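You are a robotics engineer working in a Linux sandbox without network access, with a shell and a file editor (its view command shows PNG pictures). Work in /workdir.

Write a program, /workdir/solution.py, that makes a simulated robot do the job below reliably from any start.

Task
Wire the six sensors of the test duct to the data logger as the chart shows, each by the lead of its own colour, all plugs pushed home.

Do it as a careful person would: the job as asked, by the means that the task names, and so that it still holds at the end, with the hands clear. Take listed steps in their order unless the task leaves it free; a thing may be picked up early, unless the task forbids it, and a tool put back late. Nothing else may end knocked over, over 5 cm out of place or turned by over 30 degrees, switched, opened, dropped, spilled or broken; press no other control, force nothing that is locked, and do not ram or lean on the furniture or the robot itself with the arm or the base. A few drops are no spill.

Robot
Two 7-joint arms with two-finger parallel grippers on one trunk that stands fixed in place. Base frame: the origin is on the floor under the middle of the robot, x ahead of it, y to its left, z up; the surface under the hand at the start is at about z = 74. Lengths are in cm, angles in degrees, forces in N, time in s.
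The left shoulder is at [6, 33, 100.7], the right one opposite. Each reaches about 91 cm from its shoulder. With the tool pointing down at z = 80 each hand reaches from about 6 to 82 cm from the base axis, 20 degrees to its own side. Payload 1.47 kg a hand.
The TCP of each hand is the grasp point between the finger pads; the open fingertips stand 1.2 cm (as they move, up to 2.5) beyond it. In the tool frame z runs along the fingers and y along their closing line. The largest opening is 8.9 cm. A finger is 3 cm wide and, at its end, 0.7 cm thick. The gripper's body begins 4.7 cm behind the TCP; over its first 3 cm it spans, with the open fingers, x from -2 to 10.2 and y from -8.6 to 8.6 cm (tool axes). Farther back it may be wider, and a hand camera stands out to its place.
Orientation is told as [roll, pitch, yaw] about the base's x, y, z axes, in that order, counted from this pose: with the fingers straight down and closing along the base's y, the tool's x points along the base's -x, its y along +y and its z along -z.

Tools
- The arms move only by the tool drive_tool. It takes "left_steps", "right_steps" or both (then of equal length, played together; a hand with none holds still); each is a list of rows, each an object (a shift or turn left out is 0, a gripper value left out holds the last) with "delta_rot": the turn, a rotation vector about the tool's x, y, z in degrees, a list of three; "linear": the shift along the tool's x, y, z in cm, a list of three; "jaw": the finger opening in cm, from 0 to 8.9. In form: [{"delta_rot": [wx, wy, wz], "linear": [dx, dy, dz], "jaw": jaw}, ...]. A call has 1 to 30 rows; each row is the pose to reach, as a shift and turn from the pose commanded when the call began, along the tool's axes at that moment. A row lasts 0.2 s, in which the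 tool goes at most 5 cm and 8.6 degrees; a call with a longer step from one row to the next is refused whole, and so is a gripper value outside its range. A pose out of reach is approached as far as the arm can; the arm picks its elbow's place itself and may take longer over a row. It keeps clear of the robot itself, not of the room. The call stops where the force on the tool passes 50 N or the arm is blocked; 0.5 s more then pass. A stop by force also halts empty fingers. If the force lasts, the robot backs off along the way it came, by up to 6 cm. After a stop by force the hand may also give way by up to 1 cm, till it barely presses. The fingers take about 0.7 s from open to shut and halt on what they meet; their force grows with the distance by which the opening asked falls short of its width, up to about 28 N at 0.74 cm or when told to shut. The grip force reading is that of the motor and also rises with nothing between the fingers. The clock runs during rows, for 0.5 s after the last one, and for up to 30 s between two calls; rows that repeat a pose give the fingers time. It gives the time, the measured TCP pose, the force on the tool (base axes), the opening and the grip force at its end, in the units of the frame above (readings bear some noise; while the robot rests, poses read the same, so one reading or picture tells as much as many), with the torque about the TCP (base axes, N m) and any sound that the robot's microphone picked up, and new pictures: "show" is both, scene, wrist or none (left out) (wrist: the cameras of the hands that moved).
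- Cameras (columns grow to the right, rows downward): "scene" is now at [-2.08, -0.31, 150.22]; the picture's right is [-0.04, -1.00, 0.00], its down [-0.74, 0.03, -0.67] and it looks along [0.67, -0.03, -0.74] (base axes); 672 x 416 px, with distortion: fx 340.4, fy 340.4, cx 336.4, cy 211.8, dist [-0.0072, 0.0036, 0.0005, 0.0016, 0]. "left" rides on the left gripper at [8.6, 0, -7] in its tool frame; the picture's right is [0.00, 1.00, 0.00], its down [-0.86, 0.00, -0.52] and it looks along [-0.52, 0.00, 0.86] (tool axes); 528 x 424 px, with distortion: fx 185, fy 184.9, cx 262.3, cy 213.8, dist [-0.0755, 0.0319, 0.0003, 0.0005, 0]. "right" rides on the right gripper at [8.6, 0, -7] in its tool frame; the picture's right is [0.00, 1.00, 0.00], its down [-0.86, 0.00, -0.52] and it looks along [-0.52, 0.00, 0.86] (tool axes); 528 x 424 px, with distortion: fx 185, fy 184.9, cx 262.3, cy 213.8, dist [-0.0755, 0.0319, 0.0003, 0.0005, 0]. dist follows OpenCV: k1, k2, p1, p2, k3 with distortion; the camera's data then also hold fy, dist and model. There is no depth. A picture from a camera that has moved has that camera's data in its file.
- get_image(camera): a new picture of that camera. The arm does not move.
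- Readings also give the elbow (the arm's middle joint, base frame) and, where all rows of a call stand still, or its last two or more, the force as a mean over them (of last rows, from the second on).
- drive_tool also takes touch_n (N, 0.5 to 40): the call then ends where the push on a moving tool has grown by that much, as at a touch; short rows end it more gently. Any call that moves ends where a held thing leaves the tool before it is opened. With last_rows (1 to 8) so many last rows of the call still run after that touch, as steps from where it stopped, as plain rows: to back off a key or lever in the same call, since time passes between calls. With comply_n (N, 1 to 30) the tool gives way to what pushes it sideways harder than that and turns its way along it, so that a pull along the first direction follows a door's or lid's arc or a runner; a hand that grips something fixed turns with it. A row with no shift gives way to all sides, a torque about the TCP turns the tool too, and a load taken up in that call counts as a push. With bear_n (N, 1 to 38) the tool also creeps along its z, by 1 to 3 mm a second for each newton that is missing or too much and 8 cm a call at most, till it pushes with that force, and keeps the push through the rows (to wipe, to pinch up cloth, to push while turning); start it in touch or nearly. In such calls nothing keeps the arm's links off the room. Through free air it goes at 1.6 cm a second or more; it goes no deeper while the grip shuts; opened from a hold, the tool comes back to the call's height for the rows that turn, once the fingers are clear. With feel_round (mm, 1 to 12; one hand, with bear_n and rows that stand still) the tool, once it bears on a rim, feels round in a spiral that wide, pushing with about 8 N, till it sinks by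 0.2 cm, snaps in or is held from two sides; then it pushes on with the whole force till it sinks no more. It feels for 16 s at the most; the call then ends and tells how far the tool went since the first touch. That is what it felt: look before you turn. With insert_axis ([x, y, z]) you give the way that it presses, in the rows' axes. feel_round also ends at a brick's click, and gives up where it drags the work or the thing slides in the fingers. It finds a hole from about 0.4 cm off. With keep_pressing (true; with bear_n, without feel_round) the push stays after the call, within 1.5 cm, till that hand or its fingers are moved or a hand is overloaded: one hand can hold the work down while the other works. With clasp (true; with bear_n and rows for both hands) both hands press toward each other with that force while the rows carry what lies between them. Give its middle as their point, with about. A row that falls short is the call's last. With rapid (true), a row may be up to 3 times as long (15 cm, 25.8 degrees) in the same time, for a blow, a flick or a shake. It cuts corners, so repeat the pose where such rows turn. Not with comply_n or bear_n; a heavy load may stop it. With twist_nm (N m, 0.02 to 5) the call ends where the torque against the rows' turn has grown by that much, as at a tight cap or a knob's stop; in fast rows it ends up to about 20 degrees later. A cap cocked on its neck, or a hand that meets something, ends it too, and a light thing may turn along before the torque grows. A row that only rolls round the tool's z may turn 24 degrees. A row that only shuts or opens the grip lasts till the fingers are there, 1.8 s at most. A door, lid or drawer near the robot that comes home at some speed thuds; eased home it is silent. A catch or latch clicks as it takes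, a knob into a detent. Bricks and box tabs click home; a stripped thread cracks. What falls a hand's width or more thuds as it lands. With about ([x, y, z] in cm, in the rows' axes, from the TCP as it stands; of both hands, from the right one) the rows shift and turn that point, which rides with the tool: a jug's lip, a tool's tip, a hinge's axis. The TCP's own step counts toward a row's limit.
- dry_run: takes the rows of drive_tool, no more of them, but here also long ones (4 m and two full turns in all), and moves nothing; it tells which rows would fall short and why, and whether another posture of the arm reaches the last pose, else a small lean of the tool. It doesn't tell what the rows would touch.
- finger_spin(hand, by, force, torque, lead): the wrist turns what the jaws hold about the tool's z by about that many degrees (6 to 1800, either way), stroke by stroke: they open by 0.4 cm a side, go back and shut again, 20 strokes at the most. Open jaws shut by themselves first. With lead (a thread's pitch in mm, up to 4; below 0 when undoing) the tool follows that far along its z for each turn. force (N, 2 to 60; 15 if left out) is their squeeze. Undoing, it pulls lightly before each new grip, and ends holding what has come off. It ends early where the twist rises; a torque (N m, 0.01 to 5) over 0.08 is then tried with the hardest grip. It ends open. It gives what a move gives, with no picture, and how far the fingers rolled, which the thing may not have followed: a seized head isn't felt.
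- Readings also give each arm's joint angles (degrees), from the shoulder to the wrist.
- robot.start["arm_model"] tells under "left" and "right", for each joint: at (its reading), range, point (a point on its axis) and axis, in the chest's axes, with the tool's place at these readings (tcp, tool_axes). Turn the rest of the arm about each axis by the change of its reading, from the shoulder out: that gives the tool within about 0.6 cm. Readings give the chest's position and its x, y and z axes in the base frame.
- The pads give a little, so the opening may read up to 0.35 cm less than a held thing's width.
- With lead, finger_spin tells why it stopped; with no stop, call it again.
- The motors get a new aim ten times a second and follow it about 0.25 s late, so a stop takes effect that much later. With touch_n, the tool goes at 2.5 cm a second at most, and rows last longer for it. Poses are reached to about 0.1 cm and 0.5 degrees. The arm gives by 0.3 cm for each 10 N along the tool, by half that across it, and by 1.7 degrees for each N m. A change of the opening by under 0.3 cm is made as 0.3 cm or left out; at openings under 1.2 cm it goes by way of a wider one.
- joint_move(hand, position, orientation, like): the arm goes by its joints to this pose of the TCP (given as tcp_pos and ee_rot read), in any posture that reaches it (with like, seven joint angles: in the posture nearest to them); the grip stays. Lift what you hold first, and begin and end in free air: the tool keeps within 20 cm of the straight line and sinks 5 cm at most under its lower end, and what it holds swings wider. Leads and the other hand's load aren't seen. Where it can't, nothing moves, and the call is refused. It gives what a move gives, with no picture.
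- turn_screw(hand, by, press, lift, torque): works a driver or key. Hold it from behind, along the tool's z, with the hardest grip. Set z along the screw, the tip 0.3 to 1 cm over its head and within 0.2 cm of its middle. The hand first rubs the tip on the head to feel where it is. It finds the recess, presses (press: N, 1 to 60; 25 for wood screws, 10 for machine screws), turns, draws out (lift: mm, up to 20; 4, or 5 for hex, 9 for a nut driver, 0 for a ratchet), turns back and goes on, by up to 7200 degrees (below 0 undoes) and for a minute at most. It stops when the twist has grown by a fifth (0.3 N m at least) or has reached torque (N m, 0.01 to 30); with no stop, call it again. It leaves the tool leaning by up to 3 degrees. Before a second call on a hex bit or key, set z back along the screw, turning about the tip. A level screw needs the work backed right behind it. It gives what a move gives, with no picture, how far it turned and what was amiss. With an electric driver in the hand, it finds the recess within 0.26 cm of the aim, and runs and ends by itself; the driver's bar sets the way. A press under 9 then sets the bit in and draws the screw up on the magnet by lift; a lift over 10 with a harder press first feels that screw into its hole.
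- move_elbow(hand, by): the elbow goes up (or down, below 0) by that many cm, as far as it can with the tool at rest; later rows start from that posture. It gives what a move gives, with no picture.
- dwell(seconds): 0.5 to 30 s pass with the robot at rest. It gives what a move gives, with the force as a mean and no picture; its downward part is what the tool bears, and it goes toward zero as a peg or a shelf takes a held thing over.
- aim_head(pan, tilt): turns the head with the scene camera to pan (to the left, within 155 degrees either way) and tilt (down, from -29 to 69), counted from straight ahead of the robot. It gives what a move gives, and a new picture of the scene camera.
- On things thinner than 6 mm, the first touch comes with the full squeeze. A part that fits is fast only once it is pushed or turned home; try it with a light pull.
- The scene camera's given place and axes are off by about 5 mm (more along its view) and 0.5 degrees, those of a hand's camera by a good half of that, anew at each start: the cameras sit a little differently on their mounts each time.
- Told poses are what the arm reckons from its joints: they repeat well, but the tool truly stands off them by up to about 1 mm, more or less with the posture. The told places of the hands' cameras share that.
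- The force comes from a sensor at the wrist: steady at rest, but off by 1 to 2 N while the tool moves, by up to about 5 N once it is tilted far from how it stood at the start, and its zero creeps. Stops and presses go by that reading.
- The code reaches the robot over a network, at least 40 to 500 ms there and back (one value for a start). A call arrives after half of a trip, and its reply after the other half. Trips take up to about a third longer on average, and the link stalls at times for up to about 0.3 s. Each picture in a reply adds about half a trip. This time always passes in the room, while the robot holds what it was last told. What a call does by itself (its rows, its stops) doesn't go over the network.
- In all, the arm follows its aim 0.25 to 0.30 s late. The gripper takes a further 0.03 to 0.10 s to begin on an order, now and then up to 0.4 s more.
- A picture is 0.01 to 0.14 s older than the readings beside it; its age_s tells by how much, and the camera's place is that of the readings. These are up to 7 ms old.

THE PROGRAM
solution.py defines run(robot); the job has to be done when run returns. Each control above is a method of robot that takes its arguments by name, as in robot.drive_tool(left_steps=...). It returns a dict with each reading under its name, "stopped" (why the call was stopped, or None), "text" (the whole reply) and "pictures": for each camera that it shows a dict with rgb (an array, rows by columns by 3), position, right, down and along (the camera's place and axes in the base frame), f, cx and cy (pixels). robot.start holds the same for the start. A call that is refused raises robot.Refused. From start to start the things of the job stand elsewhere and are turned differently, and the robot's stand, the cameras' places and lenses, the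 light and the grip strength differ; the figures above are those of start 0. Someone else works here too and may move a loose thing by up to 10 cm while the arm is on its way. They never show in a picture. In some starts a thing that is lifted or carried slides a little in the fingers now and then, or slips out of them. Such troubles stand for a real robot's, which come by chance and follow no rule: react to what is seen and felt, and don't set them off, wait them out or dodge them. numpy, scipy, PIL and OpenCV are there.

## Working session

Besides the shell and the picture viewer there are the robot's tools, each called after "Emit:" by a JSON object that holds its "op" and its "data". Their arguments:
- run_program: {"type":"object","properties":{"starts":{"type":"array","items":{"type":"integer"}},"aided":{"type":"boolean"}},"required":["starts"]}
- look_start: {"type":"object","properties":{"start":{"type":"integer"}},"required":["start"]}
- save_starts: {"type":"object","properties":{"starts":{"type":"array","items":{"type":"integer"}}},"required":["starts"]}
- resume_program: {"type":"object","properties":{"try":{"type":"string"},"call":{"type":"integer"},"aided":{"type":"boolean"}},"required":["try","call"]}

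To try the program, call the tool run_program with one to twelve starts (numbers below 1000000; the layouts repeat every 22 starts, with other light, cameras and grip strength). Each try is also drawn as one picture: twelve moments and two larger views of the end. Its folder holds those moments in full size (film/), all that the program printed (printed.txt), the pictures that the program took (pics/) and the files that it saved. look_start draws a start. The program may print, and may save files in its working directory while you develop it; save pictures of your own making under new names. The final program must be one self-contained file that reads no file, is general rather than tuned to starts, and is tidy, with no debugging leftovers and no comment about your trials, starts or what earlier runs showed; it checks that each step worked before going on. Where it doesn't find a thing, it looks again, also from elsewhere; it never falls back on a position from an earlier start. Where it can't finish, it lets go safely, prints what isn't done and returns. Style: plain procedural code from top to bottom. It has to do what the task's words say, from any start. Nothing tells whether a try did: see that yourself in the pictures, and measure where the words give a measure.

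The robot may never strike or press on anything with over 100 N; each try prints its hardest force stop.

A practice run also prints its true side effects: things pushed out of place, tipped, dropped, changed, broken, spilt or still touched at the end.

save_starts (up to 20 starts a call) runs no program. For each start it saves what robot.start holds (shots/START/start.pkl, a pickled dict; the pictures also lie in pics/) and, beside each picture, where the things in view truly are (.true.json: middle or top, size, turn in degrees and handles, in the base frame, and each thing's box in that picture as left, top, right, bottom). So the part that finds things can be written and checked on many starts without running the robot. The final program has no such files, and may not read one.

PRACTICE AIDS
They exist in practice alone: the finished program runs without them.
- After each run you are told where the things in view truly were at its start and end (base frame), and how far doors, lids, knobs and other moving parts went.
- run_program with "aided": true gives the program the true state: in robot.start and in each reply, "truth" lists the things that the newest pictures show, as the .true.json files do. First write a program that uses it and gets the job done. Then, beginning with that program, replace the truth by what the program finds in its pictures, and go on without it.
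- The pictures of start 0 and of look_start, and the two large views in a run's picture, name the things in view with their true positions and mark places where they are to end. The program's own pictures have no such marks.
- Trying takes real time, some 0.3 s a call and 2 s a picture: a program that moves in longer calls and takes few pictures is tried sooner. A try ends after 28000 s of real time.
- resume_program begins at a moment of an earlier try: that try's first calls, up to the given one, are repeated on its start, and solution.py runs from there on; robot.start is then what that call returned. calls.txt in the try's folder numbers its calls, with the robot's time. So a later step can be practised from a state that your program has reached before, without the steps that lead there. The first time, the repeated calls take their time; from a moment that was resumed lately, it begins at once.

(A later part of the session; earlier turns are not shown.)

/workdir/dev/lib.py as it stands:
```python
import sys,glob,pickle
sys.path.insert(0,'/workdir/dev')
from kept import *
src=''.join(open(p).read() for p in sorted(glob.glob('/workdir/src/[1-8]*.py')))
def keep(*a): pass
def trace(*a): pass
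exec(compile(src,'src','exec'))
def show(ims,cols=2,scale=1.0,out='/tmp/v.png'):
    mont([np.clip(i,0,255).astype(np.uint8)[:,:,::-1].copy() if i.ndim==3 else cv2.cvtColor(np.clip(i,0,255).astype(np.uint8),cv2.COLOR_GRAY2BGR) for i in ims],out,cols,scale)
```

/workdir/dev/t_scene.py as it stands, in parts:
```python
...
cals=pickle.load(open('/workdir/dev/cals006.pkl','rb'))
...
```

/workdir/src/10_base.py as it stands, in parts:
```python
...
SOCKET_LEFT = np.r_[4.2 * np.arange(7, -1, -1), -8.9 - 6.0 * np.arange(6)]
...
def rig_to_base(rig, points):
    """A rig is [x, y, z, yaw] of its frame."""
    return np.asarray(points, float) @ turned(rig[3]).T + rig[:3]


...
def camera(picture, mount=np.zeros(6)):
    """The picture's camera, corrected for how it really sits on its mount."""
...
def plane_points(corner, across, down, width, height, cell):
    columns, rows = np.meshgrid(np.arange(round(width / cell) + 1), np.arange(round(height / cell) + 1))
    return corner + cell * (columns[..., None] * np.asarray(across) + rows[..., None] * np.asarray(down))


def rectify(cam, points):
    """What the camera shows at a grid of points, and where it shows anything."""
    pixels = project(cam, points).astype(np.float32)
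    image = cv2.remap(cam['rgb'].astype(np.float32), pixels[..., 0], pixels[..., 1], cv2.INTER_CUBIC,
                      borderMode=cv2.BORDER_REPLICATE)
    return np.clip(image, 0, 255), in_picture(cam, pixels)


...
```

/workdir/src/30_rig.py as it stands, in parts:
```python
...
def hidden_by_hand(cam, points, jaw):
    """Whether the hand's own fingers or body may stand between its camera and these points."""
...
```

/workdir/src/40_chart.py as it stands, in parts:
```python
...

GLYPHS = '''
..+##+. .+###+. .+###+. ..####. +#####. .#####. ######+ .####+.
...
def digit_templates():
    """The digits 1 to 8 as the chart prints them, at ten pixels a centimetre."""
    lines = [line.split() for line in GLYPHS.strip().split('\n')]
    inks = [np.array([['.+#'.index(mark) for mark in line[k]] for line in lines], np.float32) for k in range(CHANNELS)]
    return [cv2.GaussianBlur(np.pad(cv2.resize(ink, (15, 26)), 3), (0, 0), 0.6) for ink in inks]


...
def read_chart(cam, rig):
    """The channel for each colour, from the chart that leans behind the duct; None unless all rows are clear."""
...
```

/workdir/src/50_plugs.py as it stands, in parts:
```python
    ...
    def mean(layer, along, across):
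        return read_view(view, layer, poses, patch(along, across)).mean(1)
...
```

View /tmp/v.png

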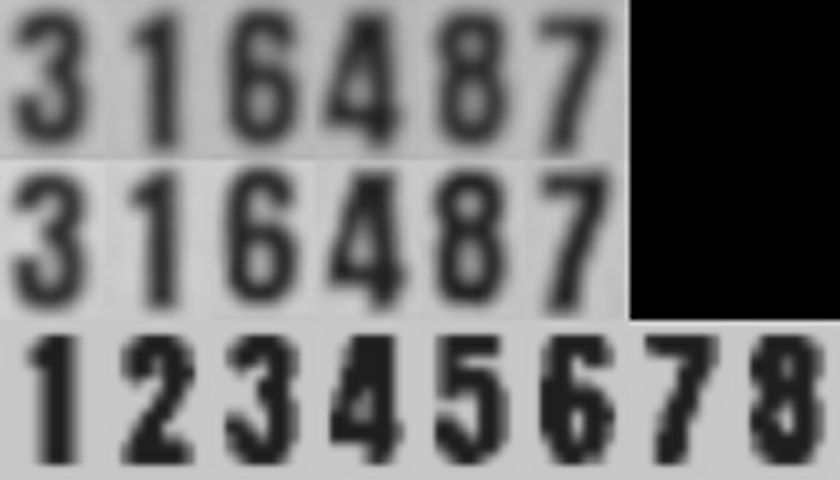

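```bash
cd /workdir; python3 - <<'E'
G={1:'...##+. .+###+. +####+. ...##+. ...##+. ...##+. ...##+. ...##+. ...##+. ...##+. ...##+. ...##+.',
2:'.+###+. +##+##+ ##+.+## ##+.+## ....+## ...+##+ ..+##+. .+##+.. +##+... ###.... ###++++ #######',
3:'.+###+. +##+##+ ##+.+#+ ....+#+ ...+##+ ..+##+. ...+##+ ....+## ++..+## ##+.+## +##+##+ .+###+.',
4:'..+###. ..####. .+####. .##+##. .##.##. +#+.##. ##..##. ##++##+ ####### ++++##+ ....##. ....##.',
5:'+#####+ +##+++. +#+.... +#+.... +#####. +##+##+ ....+## ....+## ++..+## ##+.+## +##+##+ .+###+.',
6:'.+###+. +##+##+ ##+.+#+ ##+.... ##+++.. ######+ ###++## ##+.+## ##+.+## ##+.+## +##+##+ .+###+.',
7:'####### ++++### ....##+ ...+##. ...###. ...##+. ..+##.. ..+##.. ..##+.. .+##... .+##... .##+...',
8:'.+###+. +##+##+ ##+.+## +#+.+#+ +##+##+ .#####. +##+##+ ##+.+## ##+.+## ##+.+## +##+##+ .+###+.'}
rows=[' '.join(G[d].split()[i] for d in range(1,9)) for i in range(12)]
p='src/40_chart.py'; t=open(p).read()
a=t.index("GLYPHS = '''")+13; b=t.index("'''",a)
t=t[:a]+'\n'.join(rows)+'\n'+t[b:]
t=t.replace("(0, 0), 0.6) for ink","(0, 0), 1.1) for ink")
open(p,'w').write(t)
E
cat > /tmp/a.py <<'E'
import sys; sys.path.insert(0,'/workdir/dev')
from t_scene import *
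for r in ('008_start0','008_start4'):
    k=K(r,9); read_chart(camera(k['picture'],k['world']['mount']['right']),k['world']['rig']['right'])
for s in (4,11,14,17):
    rig,mount=cals[s]['right']; read_chart(camera(K('006_start%d'%s,12)['picture'],mount),rig)
T=digit_templates()
for s in (4,11,17):
    rig,mount=cals[s]['left']; out=[]
    for d in (1,4):
      for n in (3,5,7,9):
        cam=camera(K('006_start%d'%s,n)['picture'],mount)
        pts=rig_to_base(rig,plane_points(np.array([0,SOCKET_LEFT[d]+1.1,9.2]),[0,-1,0],[0,0,-1],2.2,3.0,0.077))
        im,seen=rectify(cam,pts)
        if seen.all() and not hidden_by_hand(cam,pts,0.5).any():
            m=np.array([cv2.matchTemplate(-im.mean(-1),t,cv2.TM_CCOEFF_NORMED).max() for t in T]); out.append('%d:%d %.2f+%.2f'%(d+1,m.argmax()+1,m.max(),m.max()-np.sort(m)[-2]))
    print(out)
E
python3 /tmp/a.py | cut -c1-200 | sed "s/\['red.*'orange'\]//"
```

```text
chart  [3 1 6 4 8 7] [0.94 0.98 0.93 0.96 0.95 0.97] [0.13 0.25 0.   0.16 0.07 0.21]
chart  [3 1 6 4 8 7] [0.95 0.98 0.95 0.97 0.95 0.96] [0.14 0.26 0.03 0.18 0.06 0.22]
chart  [3 1 6 4 8 7] [0.95 0.97 0.95 0.94 0.96 0.96] [0.15 0.25 0.03 0.16 0.07 0.23]
chart  [3 1 6 4 8 7] [0.96 0.97 0.96 0.92 0.97 0.97] [0.13 0.26 0.03 0.13 0.08 0.25]
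chart  [3 1 6 4 8 7] [0.95 0.98 0.93 0.94 0.95 0.97] [0.15 0.25 0.02 0.16 0.08 0.22]
chart  [3 1 6 4 8 7] [0.84 0.97 0.96 0.95 0.97 0.96] [0.18 0.25 0.03 0.18 0.08 0.22]
['2:2 0.91+0.17', '2:2 0.91+0.19', '5:5 0.94+0.09', '5:5 0.92+0.07', '5:5 0.91+0.07']
['2:2 0.91+0.11', '2:2 0.91+0.14', '5:5 0.94+0.07', '5:5 0.93+0.09']
['2:2 0.91+0.13', '2:2 0.92+0.16', '5:5 0.93+0.07', '5:5 0.94+0.10', '5:5 0.93+0.08']
```

```bash
cd /workdir; cat > /tmp/a.py <<'E'
import sys; sys.path.insert(0,'/workdir/dev')
from t_scene import *
T=digit_templates(); C=[]
V=[(K(r,9)['picture'],K(r,9)['world']['rig']['right'],K(r,9)['world']['mount']['right']) for r in ('008_start0','008_start4')]+[(K('006_start%d'%s,12)['picture'],*cals[s]['right']) for s in (4,11,14)]
D={d:[] for d in (3,1,6,4,8,7)}
for pic,rig,mount in V:
    slope = np.array([np.sin(np.radians(19.6)), 0, np.cos(np.radians(19.6))])
    corner = np.array([19.6, 20, 15.4]) + 26 * slope
    image = rectify(camera(pic,mount), rig_to_base(rig, plane_points(corner, [0, -1, 0], -slope, 46, 32, 0.1)))[0]
    for i,d in enumerate(D):
        g=-image.mean(-1)[int(45+38.5*i):int(45+38.5*i)+48,350:395]
        m=cv2.matchTemplate(g,T[d-1],cv2.TM_CCOEFF_NORMED); y,x=np.unravel_index(m.argmax(),m.shape); c=g[y:y+32,x:x+21]
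        c=c-np.percentile(c,15); D[d].append(c/np.percentile(c,97))
p='src/40_chart.py'; t=open(p).read()
a=t.index("GLYPHS = '''")+13; b=t.index("'''",a)
L=[l.split() for l in t[a:b].strip().split('\n')]
for d in D:
    g=np.mean(D[d],0); g=g+1.2*(g-cv2.GaussianBlur(g,(0,0),1.3))
    c=cv2.resize(g[3:29,3:18],(7,12),interpolation=cv2.INTER_AREA)
    for i in range(12): L[i][d-1]=''.join('.+#'[int(np.digitize(v,[0.36,0.76]))] for v in c[i])
t=t[:a]+'\n'.join(' '.join(l) for l in L)+'\n'+t[b:]
t=t.replace("(0, 0), 1.1) for ink","(0, 0), 0.9) for ink")
open(p,'w').write(t); print('\n'.join(' '.join(l) for l in L))
E
python3 /tmp/a.py; cat > /tmp/a.py <<'E'
import sys; sys.path.insert(0,'/workdir/dev')
from t_scene import *
for r in ('008_start0','008_start4'):
    k=K(r,9); read_chart(camera(k['picture'],k['world']['mount']['right']),k['world']['rig']['right'])
for s in (4,11,14,17):
    rig,mount=cals[s]['right']; read_chart(camera(K('006_start%d'%s,12)['picture'],mount),rig)
T=digit_templates()
for s in (4,11):
    rig,mount=cals[s]['left']; out=[]
    for d in (1,4):
      for n in (3,5,7,9):
        cam=camera(K('006_start%d'%s,n)['picture'],mount)
        pts=rig_to_base(rig,plane_points(np.array([0,SOCKET_LEFT[d]+1.1,9.2]),[0,-1,0],[0,0,-1],2.2,3.0,0.077))
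        im,seen=rectify(cam,pts)
        if seen.all() and not hidden_by_hand(cam,pts,0.5).any():
            m=np.array([cv2.matchTemplate(-im.mean(-1),t,cv2.TM_CCOEFF_NORMED).max() for t in T]); out.append('%d:%d %.2f+%.2f'%(d+1,m.argmax()+1,m.max(),m.max()-np.sort(m)[-2]))
    print(out)
E
python3 /tmp/a.py | cut -c1-200 | sed "s/\['red.*'orange'\]//"
```

```text
..+##+. .+###+. .+###+. ..####. +#####+ .+###+. +#####+ .+###+.
.+###+. +##+##+ +#####+ .+####. +##+++. +#####+ ++####+ +#####+
.+###+. ##+.+## +#+++#+ .+####. +#+.... +#+.+#+ ...+##+ +#++##+
..+##+. ##+.+## .+..+#+ .+#+##. +#+.... +#+..+. ...+##. +#+.+#+
...##+. ....+## ...+##+ .#++##. +#####. +#+++.. ...+#+. +#####.
...##+. ...+##+ ...###. +#++##. +##+##+ +#####. ...##+. .#####.
...##+. ..+##+. ...+##+ +#..##. ....+## +##+##+ ..+##.. +##+##+
...##+. .+##+.. .+..+#+ ##++##. ....+## +#+.+#+ ..##+.. +#+.+#+
...##+. +##+... +#+.+#+ ######+ ++..+## +#+.+#+ ..##+.. +#+.+#+
...##+. ###.... +#+.+#+ +#####+ ##+.+## +#++##+ .+##... +#+++#+
...##+. ###++++ +#####+ ...+##+ +##+##+ +#####+ .+##... +#####+
...##+. ####### .#####. ....++. .+###+. .+###+. .+#+... .+###+.
chart  [3 1 6 4 8 7] [0.96 0.98 0.97 0.96 0.98 0.97] [0.12 0.24 0.02 0.12 0.04 0.22]
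chart  [3 1 6 4 8 7] [0.98 0.98 0.97 0.97 0.97 0.95] [0.14 0.22 0.04 0.14 0.03 0.23]
chart  [3 1 6 4 8 7] [0.97 0.97 0.97 0.95 0.97 0.97] [0.15 0.23 0.05 0.12 0.03 0.25]
chart  [3 1 6 4 8 7] [0.97 0.97 0.97 0.95 0.97 0.96] [0.15 0.22 0.05 0.11 0.03 0.25]
chart  [3 1 6 4 8 7] [0.98 0.97 0.97 0.96 0.97 0.96] [0.14 0.21 0.04 0.12 0.05 0.23]
chart  [3 1 6 4 8 7] [0.85 0.97 0.98 0.97 0.98 0.96] [0.16 0.22 0.05 0.14 0.04 0.23]
['2:2 0.90+0.10', '2:2 0.91+0.11', '5:5 0.94+0.05', '5:5 0.92+0.03', '5:5 0.91+0.04']
['2:2 0.90+0.07', '2:2 0.90+0.09', '5:5 0.94+0.04', '5:5 0.93+0.06']
```

```bash
cd /workdir && wc -l src/* && cat src/05_dev.py src/10_base.py src/20_motion.py && cat dev/build.py dev/log.sh
```

```text
   17 src/05_dev.py
  116 src/10_base.py
  140 src/20_motion.py
  181 src/30_rig.py
   79 src/40_chart.py
   99 src/50_plugs.py
  152 src/60_grasp.py
   97 src/70_insert.py
   85 src/90_run.py
  966 total
np.set_printoptions(suppress=True)
import pickle as _pickle, os as _os
_KEPT = []
def keep(world, name, picture):
    n = len(_KEPT); _KEPT.append(name)
    with open('kept_%03d.pkl' % n, 'wb') as f:
        _pickle.dump({'name': name, 'picture': picture, 'reply': {k: v for k, v in world['reply'].items() if k != 'pictures'},
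                      'world': {k: v for k, v in world.items() if k not in ('reply',)}}, f)
    print('  [pic %d %s]' % (n, name))
def trace(world, poses, last):
    r = world['reply']
    for h, p in poses.items():
        q = p[last - 1]
        d, a = pose_error(world, h, q)
        print('    %.1f %s' % (r['time'], h[0]), ' '.join('%.2f' % v for v in q[:3]), ' '.join('%.0f' % v for v in q[3:]), 'err', ' '.join('%.2f' % v for v in measured(world, h)[0] - q[:3]), '%.1f' % a,
              'F', r[h + '_ft_force'].tolist() if hasattr(r[h + '_ft_force'], 'tolist') else r[h + '_ft_force'], 'w', r[h + '_gripper_width'], 'j', [round(v) for v in r[h + '_joint angles']], (r['stopped'] or '')[:90],
              *[l for l in r['text'].split('\n') if not l.startswith(('left_', 'right_', 'time', 'chest', 'head', 'stopped', 'left joints', 'right joints'))])
"""Wire six duct sensors to a data logger, each by the lead of its colour, as the chart shows."""
import cv2
import numpy as np
from scipy.optimize import least_squares
from scipy.spatial.transform import Rotation

HANDS = ('left', 'right')
SIDE = {'left': 1, 'right': -1}
UP = np.array([0.0, 0.0, 1.0])
TOOL_DOWN = np.diag([-1.0, 1.0, -1.0])

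# The equipment, in cm. The rig's frame has its origin on the bench under the logger's last socket,
# its first axis into the front panels, its second to the left and its third up.
BENCH_Z = 74.0
SOCKET_HEIGHT = 5.0
SOCKET_LEFT = np.r_[4.2 * np.arange(7, -1, -1), -8.9 - 6.0 * np.arange(6)]
CHANNELS = 8
LOGGER_TOP, SENSOR_TOP = 12.0, 10.0
HUES = {'red': (-40, 12), 'orange': (12, 38), 'yellow': (38, 90), 'green': (90, 178), 'blue': (178, 260)}
COLOURS = (*HUES, 'white')
PLUG_RADIUS = 0.74
PIN_TIP = 2.9           # from the middle of the plug's coloured body
PIN_LENGTH = 0.9

TRAVEL_HEIGHT = 17.0    # of the TCP over the bench: the fingers clear all the equipment
CARRY_HEIGHT = 11.5     # a held plug clears those that are plugged in
JAW = 2.4               # the opening that goes round a plug


# ---------------------------------------------------------------- geometry and cameras

def heading(yaw):
    return np.array([np.cos(np.radians(yaw)), np.sin(np.radians(yaw)), 0.0])


def turned(yaw):
    return Rotation.from_euler('z', yaw, degrees=True).as_matrix()


def wrap(angle):
    return (angle + 180.0) % 360.0 - 180.0


def tool_axes(pose):
    """A pose is [x, y, z, yaw, lean, pitch]: the tool is pitched, then leant about its heading."""
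    return Rotation.from_euler('ZXY', pose[3:6], degrees=True).as_matrix() @ TOOL_DOWN


def rig_to_base(rig, points):
    """A rig is [x, y, z, yaw] of its frame."""
    return np.asarray(points, float) @ turned(rig[3]).T + rig[:3]


def base_to_rig(rig, points):
    return (np.asarray(points, float) - rig[:3]) @ turned(rig[3])


def camera(picture, mount=np.zeros(6)):
    """The picture's camera, corrected for how it really sits on its mount."""
    axes = np.column_stack([picture['right'], picture['down'], picture['along']])
    return {'rgb': picture['rgb'], 'position': picture['position'] + axes @ mount[:3],
            'axes': axes @ Rotation.from_rotvec(mount[3:], degrees=True).as_matrix(),
            'f': (picture['f'], picture.get('fy', picture['f'])), 'centre': (picture['cx'], picture['cy']),
            'dist': picture.get('dist', np.zeros(5))}


def project(cam, points):
    """Pixel of each point; far outside the picture for a point that isn't in front of the camera."""
    q = (np.asarray(points, float) - cam['position']) @ cam['axes']
    depth = np.maximum(q[..., 2], 1e-3)
    x, y = np.clip(q[..., 0] / depth, -3, 3), np.clip(q[..., 1] / depth, -3, 3)
    k1, k2, p1, p2, k3 = cam['dist']
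    r2 = x * x + y * y
    gain = 1 + r2 * (k1 + r2 * (k2 + r2 * k3))
    u = cam['f'][0] * (x * gain + 2 * p1 * x * y + p2 * (r2 + 2 * x * x)) + cam['centre'][0]
    v = cam['f'][1] * (y * gain + p1 * (r2 + 2 * y * y) + 2 * p2 * x * y) + cam['centre'][1]
    return np.where(((q[..., 2] > 0.5) & (r2 < 6))[..., None], np.stack([u, v], -1), -1000.0)


def in_picture(cam, pixels, margin=2):
    rows, columns = cam['rgb'].shape[:2]
    u, v = pixels[..., 0], pixels[..., 1]
    return (u > margin) & (u < columns - 1 - margin) & (v > margin) & (v < rows - 1 - margin)


def sample(image, pixels):
    """The image's values at these pixels, interpolated."""
    table = pixels.reshape(-1, pixels.shape[-2], 2).astype(np.float32)
    values = cv2.remap(image.astype(np.float32), table, None, cv2.INTER_LINEAR, borderMode=cv2.BORDER_REPLICATE)
    return values.reshape(pixels.shape[:-1] + image.shape[2:])


def plane_points(corner, across, down, width, height, cell):
    columns, rows = np.meshgrid(np.arange(round(width / cell) + 1), np.arange(round(height / cell) + 1))
    return corner + cell * (columns[..., None] * np.asarray(across) + rows[..., None] * np.asarray(down))


def rectify(cam, points):
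    """What the camera shows at a grid of points, and where it shows anything."""
    pixels = project(cam, points).astype(np.float32)
    image = cv2.remap(cam['rgb'].astype(np.float32), pixels[..., 0], pixels[..., 1], cv2.INTER_CUBIC,
                      borderMode=cv2.BORDER_REPLICATE)
    return np.clip(image, 0, 255), in_picture(cam, pixels)


def chroma(rgb):
    return rgb.max(-1) - rgb.min(-1)


def ramp(value, low, high):
    return np.clip((value - low) / (high - low), 0, 1)


def hue_of(rgb):
    red, green, blue = np.moveaxis(rgb, -1, 0)
    return (np.degrees(np.arctan2(np.sqrt(3) * (green - blue), 2 * red - green - blue)) + 70) % 360 - 70


# ---------------------------------------------------------------- moving the arms

def measured(world, hand):
    """The tool's place and axes as last read."""
    reply = world['reply']
    axes = Rotation.from_euler('xyz', reply[hand + '_ee_rot'], degrees=True).as_matrix() @ TOOL_DOWN
    return np.array(reply[hand + '_tcp_pos'], float), axes


def adopt_measured(world, hand):
    """Take the measured pose as the commanded one, keeping count of whole turns."""
    place, axes = measured(world, hand)
    angles = Rotation.from_matrix(axes @ TOOL_DOWN).as_euler('ZXY', degrees=True)
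    before = world['pose'][hand][3]
    angles[0] = before + wrap(angles[0] - before)
    world['pose'][hand] = np.r_[place, angles]


def force(world, hand):
    return np.array(world['reply'][hand + '_ft_force'], float)


def pose_error(world, hand, pose):
    place, axes = measured(world, hand)
    turn = np.degrees(Rotation.from_matrix(axes.T @ tool_axes(pose)).magnitude())
    return np.linalg.norm(place - pose[:3]), turn


def subdivide(start, waypoints, step, turn):
    poses = []
    for goal in waypoints:
        angle = np.linalg.norm(goal[3:] - start[3:])
        count = max(1, int(np.ceil(max(np.linalg.norm(goal[:3] - start[:3]) / step, angle / turn) - 1e-6)))
        poses += [start + (goal - start) * k / count for k in range(1, count + 1)]
        start = goal
    return poses


def as_rows(start, poses, jaw=None):
    axes = tool_axes(start)
    rows = []
    for pose in poses:
        row = {'linear': (axes.T @ (pose[:3] - start[:3])).tolist(),
               'delta_rot': Rotation.from_matrix(axes.T @ tool_axes(pose)).as_rotvec(degrees=True).tolist()}
        if jaw is not None:
            row['jaw'] = float(jaw)
        rows.append(row)
    return rows


def drive(robot, world, paths, step=4.5, turn=8.0, jaw=None, rest=0, show=None, **options):
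    """Lead each hand through its waypoints; rest adds rows at the last one. Tells why it stopped, or None."""
    poses = {hand: subdivide(world['pose'][hand], [np.array(p, float) for p in path], step, turn)
             for hand, path in paths.items()}
    count = max(len(p) for p in poses.values()) + rest
    poses = {hand: p + p[-1:] * (count - len(p)) for hand, p in poses.items()}
    first = 0
    while first < count:
        last = min(count, first + 30)
        while any(abs(q[3] - world['pose'][hand][3]) > 160 for hand, p in poses.items() for q in p[first:last]):
            last -= 1
        call = {hand + '_steps': as_rows(world['pose'][hand], p[first:last], jaw) for hand, p in poses.items()}
        if show and last == count:
            call['show'] = show
        world['reply'] = robot.drive_tool(**call, **options)
        for hand, p in poses.items():
            world['pose'][hand] = p[last - 1].copy()
            if world['reply']['stopped']:
                adopt_measured(world, hand)
        trace(world, poses, last)  # DEV
        if world['reply']['stopped']:
            return world['reply']['stopped']
        first = last
    return None


def move(robot, world, paths, exact=False, **options):
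    """A drive through free air; exact adds a second one for what the first has missed."""
    stopped = drive(robot, world, paths, **options)
    for hand in paths:
        adopt_measured(world, hand)
    for hand, path in paths.items():
        off, turn = pose_error(world, hand, np.array(path[-1], float))
        if not stopped and (off > 3 or turn > 8):
            stopped = 'the arm fell short'
        elif not stopped and exact and (off > 0.06 or turn > 0.5):
            stopped = move(robot, world, {hand: path[-1:]})
    return stopped


def in_reach(robot, world, hand, waypoints):
    start = world['pose'][hand]
    poses = subdivide(start, waypoints, 30, 60)
    return 'every row is in reach' in robot.dry_run(**{hand + '_steps': as_rows(start, poses)})['text']


def set_jaw(robot, world, hand, jaw):
    """Open or shut the fingers in place and tell the opening that results."""
    drive(robot, world, {hand: [world['pose'][hand]]}, jaw=jaw, rest=1)
    return world['reply'][hand + '_gripper_width']


def shifted(pose, shift):
    return np.r_[pose[:3] + shift, pose[3:]]


def backed(pose, distance):
    """The pose drawn back along the fingers."""
    return shifted(pose, -distance * tool_axes(pose)[:, 2])


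def at_height(pose, z):
    return np.r_[pose[:2], z, pose[3:]]


def rig_pose(rig, depth, left, height, yaw=0.0, pitch=0.0):
    return np.r_[rig_to_base(rig, [depth, left, height]), rig[3] + yaw, 0.0, pitch]


def park(robot, world, hands, show=None):
    """Up, then out to the side, where the arms hide nothing of the bench from the head."""
    paths = {}
    for hand in hands:
        pose = world['pose'][hand]
        clear = backed(pose, max(0.0, BENCH_Z + TRAVEL_HEIGHT - pose[2]))
        paths[hand] = [clear, [34, 52 * SIDE[hand], BENCH_Z + 32, 60 * SIDE[hand], 0, 0]]
    return move(robot, world, paths, show=show)


def look(robot, world, name):
    """The newest picture of this camera; a new one if the last reply brought none."""
    picture = world['reply'].get('pictures', {}).get(name)
    if picture is None:
        picture = robot.get_image(camera=name)['pictures'][name]
    if name in HANDS:
        picture['tool'] = measured(world, name)
    keep(world, name, picture)  # DEV
    return picture
import sys, glob, re
final='final' in sys.argv
main=[a for a in sys.argv[1:] if a.endswith('.py')]
parts=sorted(glob.glob('/workdir/src/[1-8]*.py'))+(main or ['/workdir/src/90_run.py'])
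text=''.join(open(p).read() for p in parts)
if final: text=''.join(l for l in text.splitlines(True) if not l.rstrip().endswith('# DEV'))
else: text+='\n\n'+open('/workdir/src/05_dev.py').read()
open('/workdir/solution.py','w').write(text)
#!/bin/bash
f=runs/$1/log.txt; [ -f $f ] || f=runs/$1/printed.txt
grep -v '^    \|^\.$\|push \[.*False$' $f | sed 's/np.int64//g; s/np.float64//g; s/  */ /g; s/.colour.: //; s/.socket.: //; s/, .done.: False//' | tr '\n' ' ' | sed 's/NEXT/\nNEXT/g; s/ \[pic \([0-9]*\) [a-z]*\]/#\1/g' | cut -c1-${2:-700}; echo
```

```bash
cd /workdir && cat src/30_rig.py src/40_chart.py
```

```text
# ---------------------------------------------------------------- finding the logger and the sensors

def find_rig_roughly(picture):
    """Fit the row of coloured sensor caps and the logger's blue lid to the head camera's picture."""
    cam = camera(picture)
    rgb = cv2.GaussianBlur(cam['rgb'].astype(np.float32), (0, 0), 0.7)
    vivid = chroma(rgb) / (rgb.max(-1) + 40)
    blue = np.clip((rgb[..., 2] - rgb[..., 0]) / (rgb.max(-1) + 40), 0, 0.3)
    bright = rgb.max(-1) / np.percentile(rgb.max(-1), 90)
    sensors = SOCKET_LEFT[CHANNELS:]
    caps = np.array([[[depth, left + side, SENSOR_TOP] for depth in (0.7, 2.7) for side in (-1.2, 0, 1.2)]
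                     for left in sensors])
    gaps = np.array([[0.7, left - 3, SENSOR_TOP] for left in np.r_[sensors[0] + 6, sensors]])
    lid = np.array([[depth, left, LOGGER_TOP] for depth in (1.5, 5) for left in np.linspace(-1.5, 31, 8)])
    beside = np.array([[3, 34.5, LOGGER_TOP], [-2, 5, LOGGER_TOP], [-2, 15, LOGGER_TOP], [-2, 25, LOGGER_TOP]])

    def score(places, yaw):
        def at(image, points):
            pixels = project(cam, places[:, None] + points.reshape(-1, 3) @ turned(yaw).T)
            return (sample(image, pixels) * in_picture(cam, pixels)).reshape((-1,) + points.shape[:-1])
        colours = np.sort(at(vivid, caps).mean(2), 1)[:, 1:].mean(1)
        return (colours - at(vivid, gaps).mean(1) + at(blue, lid).mean(1) - at(blue, beside).mean(1)
                + 0.3 * (at(bright, caps).mean(2).min(1) - at(bright, gaps).mean(1)))

    best, value = np.array([68.0, 0.0, BENCH_Z, 0.0]), 0.0
    for span, cell, yaws in ((30, 1.0, np.arange(-20, 21, 2.5)), (1.5, 0.2, np.arange(-3, 3.1, 0.5))):
        places = plane_points(best[:3] - [span * 0.7, span, 0], [1, 0, 0], [0, 1, 0],
                              1.4 * span, 2 * span, cell).reshape(-1, 3)
        yaws = yaws + best[3]
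        scores = np.array([score(places, yaw) for yaw in yaws])
        turn, place = np.unravel_index(scores.argmax(), scores.shape)
        best, value = np.r_[places[place], yaws[turn]], scores.max()
    print('rough', best.round(2), round(float(value), 2))  # DEV
    return best if value > 0.45 else None


def socket_points(rig):
    return rig_to_base(rig, [[0, left, SOCKET_HEIGHT] for left in SOCKET_LEFT])


def hidden_by_hand(cam, points, jaw):
    """Whether the hand's own fingers or body may stand between its camera and these points."""
    q = (points - cam['position']) @ cam['axes']
    x, y = q[..., 0] / np.maximum(q[..., 2], 1e-3), q[..., 1] / np.maximum(q[..., 2], 1e-3)
    outer = np.interp(y, [0.1, 0.42, 0.5, 0.8, 1.0], [0.12, 0.22, 0.33, 0.75, 1.1]) + 0.075 * jaw
    inner = np.interp(y, [0.1, 0.4, 0.9], [0.036, 0.042, 0.05]) * jaw - 0.05
    return (y > 0.72) | ((y > 0.07) & (np.abs(x) < outer) & (np.abs(x) > inner))


HOLE_CELL = 0.05


def hole_map(cam, rig):
    """How much each spot of the panels' plane looks like a small dark hole."""
    points = rig_to_base(rig, plane_points(np.array([0, 34, SOCKET_HEIGHT + 3]), [0, -1, 0], [0, 0, -1],
                                           78, 6, HOLE_CELL))
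    image, seen = rectify(cam, points)
    grey = cv2.GaussianBlur(image.mean(-1), (0, 0), 0.14 / HOLE_CELL)
    ring = [np.roll(grey, (round(11 * np.sin(a)), round(11 * np.cos(a))), (0, 1))
            for a in np.arange(12) * np.pi / 6]
    ring = np.sort(ring, 0)
    holes = np.clip((ring[1:5].mean(0) - grey) / (ring.mean(0) + 10), 0, 1)
    return points, grey, holes * cv2.erode(seen.astype(np.uint8), np.ones((25, 25), np.uint8))


def find_holes(cam, rig, jaw, reach):
    """Pixels of the sockets' holes, by socket number, looked for within reach (cm) of where rig has them."""
    points, grey, holes = hole_map(cam, rig)
    sockets = socket_points(rig)
    sight = sockets - cam['position']
    distance = np.linalg.norm(sight, axis=1)
    usable = (in_picture(cam, project(cam, sockets), 12) & ~hidden_by_hand(cam, sockets, jaw)
              & (sight @ heading(rig[3]) > 0.4 * distance) & (distance < 36))
    numbers = np.flatnonzero(usable)
    if len(numbers) < 2:
        return {}
    columns = (34 - SOCKET_LEFT[numbers]) / HOLE_CELL
    middle, offsets = columns.mean(), columns - columns.mean()
    wide = cv2.GaussianBlur(cv2.dilate(holes, np.ones((5, 5), np.uint8)), (0, 0), 1.5)
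    span = np.arange(-reach, reach + 0.01, 0.1)
    shifts = np.stack(np.meshgrid(span / HOLE_CELL, span[np.abs(span) < 1.6] / HOLE_CELL), -1).reshape(-1, 1, 2)
    best = (0.0, None)
    for scale in 1 + np.linspace(-0.05, 0.05, 13) * reach:
        for slope in np.linspace(-0.02, 0.02, 7) * reach:
            spots = shifts + np.stack([middle + scale * offsets, 3 / HOLE_CELL + slope * offsets], -1)
            scores = sample(wide, spots).mean(1)
            if scores.max() > best[0]:
                best = (scores.max(), spots[scores.argmax()])
    if best[0] < 0.12:
        return {}
    found = {}
    for number, (column, row) in zip(numbers, np.round(best[1]).astype(int)):
        if not (16 <= column < holes.shape[1] - 16 and 16 <= row < holes.shape[0] - 16):
            continue
        window = holes[row - 5:row + 6, column - 5:column + 6]
        if window.max() < max(0.12, 0.4 * best[0]):
            continue
        down, across = np.unravel_index(window.argmax(), window.shape)
        row, column = row + down - 5, column + across - 5
        patch = grey[row - 8:row + 9, column - 8:column + 9]
        weight = np.clip(patch.min() + 0.55 * (np.percentile(patch, 70) - patch.min()) - patch, 0, None)
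        spot = np.tensordot(weight, points[row - 8:row + 9, column - 8:column + 9], 2) / weight.sum()
        found[number] = project(cam, spot)
    return found


def find_finger_gap(pictures):
    """A point midway between the nearly shut fingers, and the column where the first picture shows it."""
    middle = np.array([-1.5, 0.0, 1.1])
    spots = plane_points(middle - [0, 1.2, 0.8], [0, 1, 0], [0, 0, 1], 2.4, 1.6, 0.03)
    offsets = []
    for picture in pictures:
        place, axes = picture['tool']
        profile = rectify(camera(picture), place + spots @ axes.T)[0].mean((0, 2))
        dark = np.percentile(profile, 25)
        weight = np.clip(profile - dark - 0.4 * (profile.max() - dark), 1e-6, None)
        offsets.append(weight @ spots[0, :, 1] / weight.sum())
    place, axes = pictures[0]['tool']
    seen = place + axes @ (middle + [0, np.median(offsets), 0])
    return place + axes @ middle, project(camera(pictures[0]), seen)[0]


def fit_rig(pictures, sightings, gap, rig, mount):
    """The rig's pose and the camera's seat on its mount that best explain the holes and the gap seen."""
    def misfit(x):
        errors = [(project(camera(picture, x[4:]), socket_points(x[:4])[list(holes)])
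                   - np.array(list(holes.values()))).ravel() / 0.25
                  for picture, holes in zip(pictures, sightings) if holes]
        errors = np.concatenate(errors)
        errors = np.sign(errors) * np.sqrt(2 * (np.sqrt(1 + errors ** 2) - 1))
        return np.r_[errors, x[4:] / [0.25, 0.25, 0.5, 0.3, 0.3, 0.3], (x[2] - BENCH_Z) / 0.05,
                     (project(camera(pictures[0], x[4:]), gap[0])[0] - gap[1]) / 0.15]
    fit = least_squares(misfit, np.r_[rig, mount])
    return fit.x[:4], fit.x[4:], float(np.sqrt(np.mean(fit.fun[:-8] ** 2)))


def calibrate(pictures, rig, jaw):
    """The rig as one arm reckons it and that arm's camera mount, or None if too few holes show."""
    mount, gap = np.zeros(6), find_finger_gap(pictures)
    sightings = []
    for picture in pictures:
        sightings.append(find_holes(camera(picture, mount), rig, jaw, 1.2 if any(sightings) else 2.4))
        if any(sightings):
            rig, mount, _ = fit_rig(pictures, sightings, gap, rig, mount)
    sightings = [find_holes(camera(picture, mount), rig, jaw, 0.4) for picture in pictures]
    if sum(len(holes) >= 2 for holes in sightings) < 3:
        return None
    rig, mount, misfit = fit_rig(pictures, sightings, gap, rig, mount)
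    print('calibrated', rig.round(2), mount.round(2), [len(s) for s in sightings], round(misfit, 2))  # DEV
    return (rig, mount) if misfit < 1.9 else None


def survey_rig(robot, world):
    """Find the rig from the head, then fix it for each arm with that hand's camera."""
    park(robot, world, HANDS, show='scene')
    rough = find_rig_roughly(look(robot, world, 'scene'))
    for pan in (0, 20, -20):
        if rough is None:
            world['reply'] = robot.aim_head(pan=pan, tilt=48)
            rough = find_rig_roughly(look(robot, world, 'scene'))
    if rough is None:
        return False
    middle = {'left': SOCKET_LEFT[:CHANNELS].mean(), 'right': SOCKET_LEFT[CHANNELS:].mean() + 2}
    views = [(-12, 0, 17, 12, -25), (-9, 0, 14, 55, -10), (-6, -4, 11.5, 12, -10), (-7, 5, 11.5, 25, -12)]
    for aside in (0.0, 2.0, -3.0):
        hands = [hand for hand in HANDS if hand not in world['rig']]
        pictures = {hand: [] for hand in hands}
        for depth, out, height, yaw, pitch in views * bool(hands):
            move(robot, world, {hand: [rig_pose(rough, depth, middle[hand] + (out + aside) * SIDE[hand], height,
                                                yaw * SIDE[hand], pitch)] for hand in hands},
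                 jaw=0.5, rest=2, show='wrist')
            for hand in hands:
                pictures[hand].append(look(robot, world, hand))
        for hand in hands:
            found = calibrate(pictures[hand], rough, 0.5)
            if found:
                world['rig'][hand], world['mount'][hand] = found
    park(robot, world, ['left'])
    return len(world['rig']) == len(HANDS)


# ---------------------------------------------------------------- reading the chart

GLYPHS = '''
..+##+. .+###+. .+###+. ..####. +#####+ .+###+. +#####+ .+###+.
.+###+. +##+##+ +#####+ .+####. +##+++. +#####+ ++####+ +#####+
.+###+. ##+.+## +#+++#+ .+####. +#+.... +#+.+#+ ...+##+ +#++##+
..+##+. ##+.+## .+..+#+ .+#+##. +#+.... +#+..+. ...+##. +#+.+#+
...##+. ....+## ...+##+ .#++##. +#####. +#+++.. ...+#+. +#####.
...##+. ...+##+ ...###. +#++##. +##+##+ +#####. ...##+. .#####.
...##+. ..+##+. ...+##+ +#..##. ....+## +##+##+ ..+##.. +##+##+
...##+. .+##+.. .+..+#+ ##++##. ....+## +#+.+#+ ..##+.. +#+.+#+
...##+. +##+... +#+.+#+ ######+ ++..+## +#+.+#+ ..##+.. +#+.+#+
...##+. ###.... +#+.+#+ +#####+ ##+.+## +#++##+ .+##... +#+++#+
...##+. ###++++ +#####+ ...+##+ +##+##+ +#####+ .+##... +#####+
...##+. ####### .#####. ....++. .+###+. .+###+. .+#+... .+###+.
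'''


def digit_templates():
    """The digits 1 to 8 as the chart prints them, at ten pixels a centimetre."""
    lines = [line.split() for line in GLYPHS.strip().split('\n')]
    inks = [np.array([['.+#'.index(mark) for mark in line[k]] for line in lines], np.float32) for k in range(CHANNELS)]
    return [cv2.GaussianBlur(np.pad(cv2.resize(ink, (15, 26)), 3), (0, 0), 0.9) for ink in inks]


def name_colours(samples):
    """The names of six colour samples, one of each colour, or None if they aren't that."""
    palest = (chroma(samples) / (samples.max(-1) + 1)).argmin()
    balanced = samples / (samples[palest] + 1)
    hues = hue_of(balanced)
    names = ['white'] * len(samples)
    for k, (name, (low, high)) in zip([k for k in np.argsort(hues) if k != palest], HUES.items()):
        if not low - 8 < hues[k] < high + 8 or chroma(balanced[k]) < 0.2 * balanced[k].max():
            return None
        names[k] = name
    return names


def read_chart(cam, rig):
    """The channel for each colour, from the chart that leans behind the duct; None unless all rows are clear."""
    slope = np.array([np.sin(np.radians(19.6)), 0, np.cos(np.radians(19.6))])
    corner = np.array([19.6, 20, 15.4]) + 26 * slope
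    image = rectify(cam, rig_to_base(rig, plane_points(corner, [0, -1, 0], -slope, 46, 32, 0.1)))[0]
    matches = np.array([cv2.dilate(cv2.matchTemplate(-image.mean(-1), digit, cv2.TM_CCOEFF_NORMED), np.ones((5, 5)))
                        for digit in digit_templates()])
    rows = np.round(38.5 * np.arange(len(COLOURS))).astype(int)
    any_digit = matches.max(0)[:, 320:]
    column_fit = sum(any_digit[row + 20:row + 90] for row in rows)
    top, column = np.unravel_index(column_fit.argmax(), column_fit.shape) + np.array([20, 0])
    fits = matches[:, top + rows, 320 + column].T
    swatches = np.array([np.median(image[top + row + 9:top + row + 23, column + 28:column + 52], (0, 1)) for row in rows])
    names, channels, ranked = name_colours(swatches), fits.argmax(1) + 1, np.sort(fits, 1)
    print('chart', names, channels, ranked[:, -1].round(2), (ranked[:, -1] - ranked[:, -2]).round(2))  # DEV
    clear = ranked[:, -1].min() > 0.7 and (ranked[:, -1] - ranked[:, -2]).min() > 0.015
    return dict(zip(names, channels)) if names and clear and len(set(channels)) == len(rows) else None


def read_caps(cam, rig):
    """The colour of each sensor, from left to right."""
    spots = [[[depth, left + side, SENSOR_TOP] for depth in (1.0, 1.8, 2.6) for side in (-0.8, 0, 0.8)]
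             for left in SOCKET_LEFT[CHANNELS:]]
    pixels = project(cam, rig_to_base(rig, spots))
    return name_colours(np.median(sample(cam['rgb'], pixels), 1)) if in_picture(cam, pixels).all() else None


def read_wiring(robot, world):
    """The twelve connections to be made, each a colour and a socket; None if they can't be read."""
    rig, channels, caps = world['rig']['right'], None, None
    path = [rig_pose(rig, -8, -17, 24, -10, -20)]
    for view in ((2, -17, 30, -10, -33), (0, -15, 33, -5, -40), (4, -19, 28, -10, -28), (-3, -18, 26, -10, -36)):
        move(robot, world, {'right': path + [rig_pose(rig, *view)]}, jaw=8.9, rest=2, show='wrist')
        cam, path = camera(look(robot, world, 'right'), world['mount']['right']), []
        channels, caps = channels or read_chart(cam, rig), caps or read_caps(cam, rig)
        if channels and caps:
            return [{'colour': colour, 'socket': socket, 'done': False}
                    for k, colour in enumerate(caps) for socket in (channels[colour] - 1, CHANNELS + k)]
    return None
```

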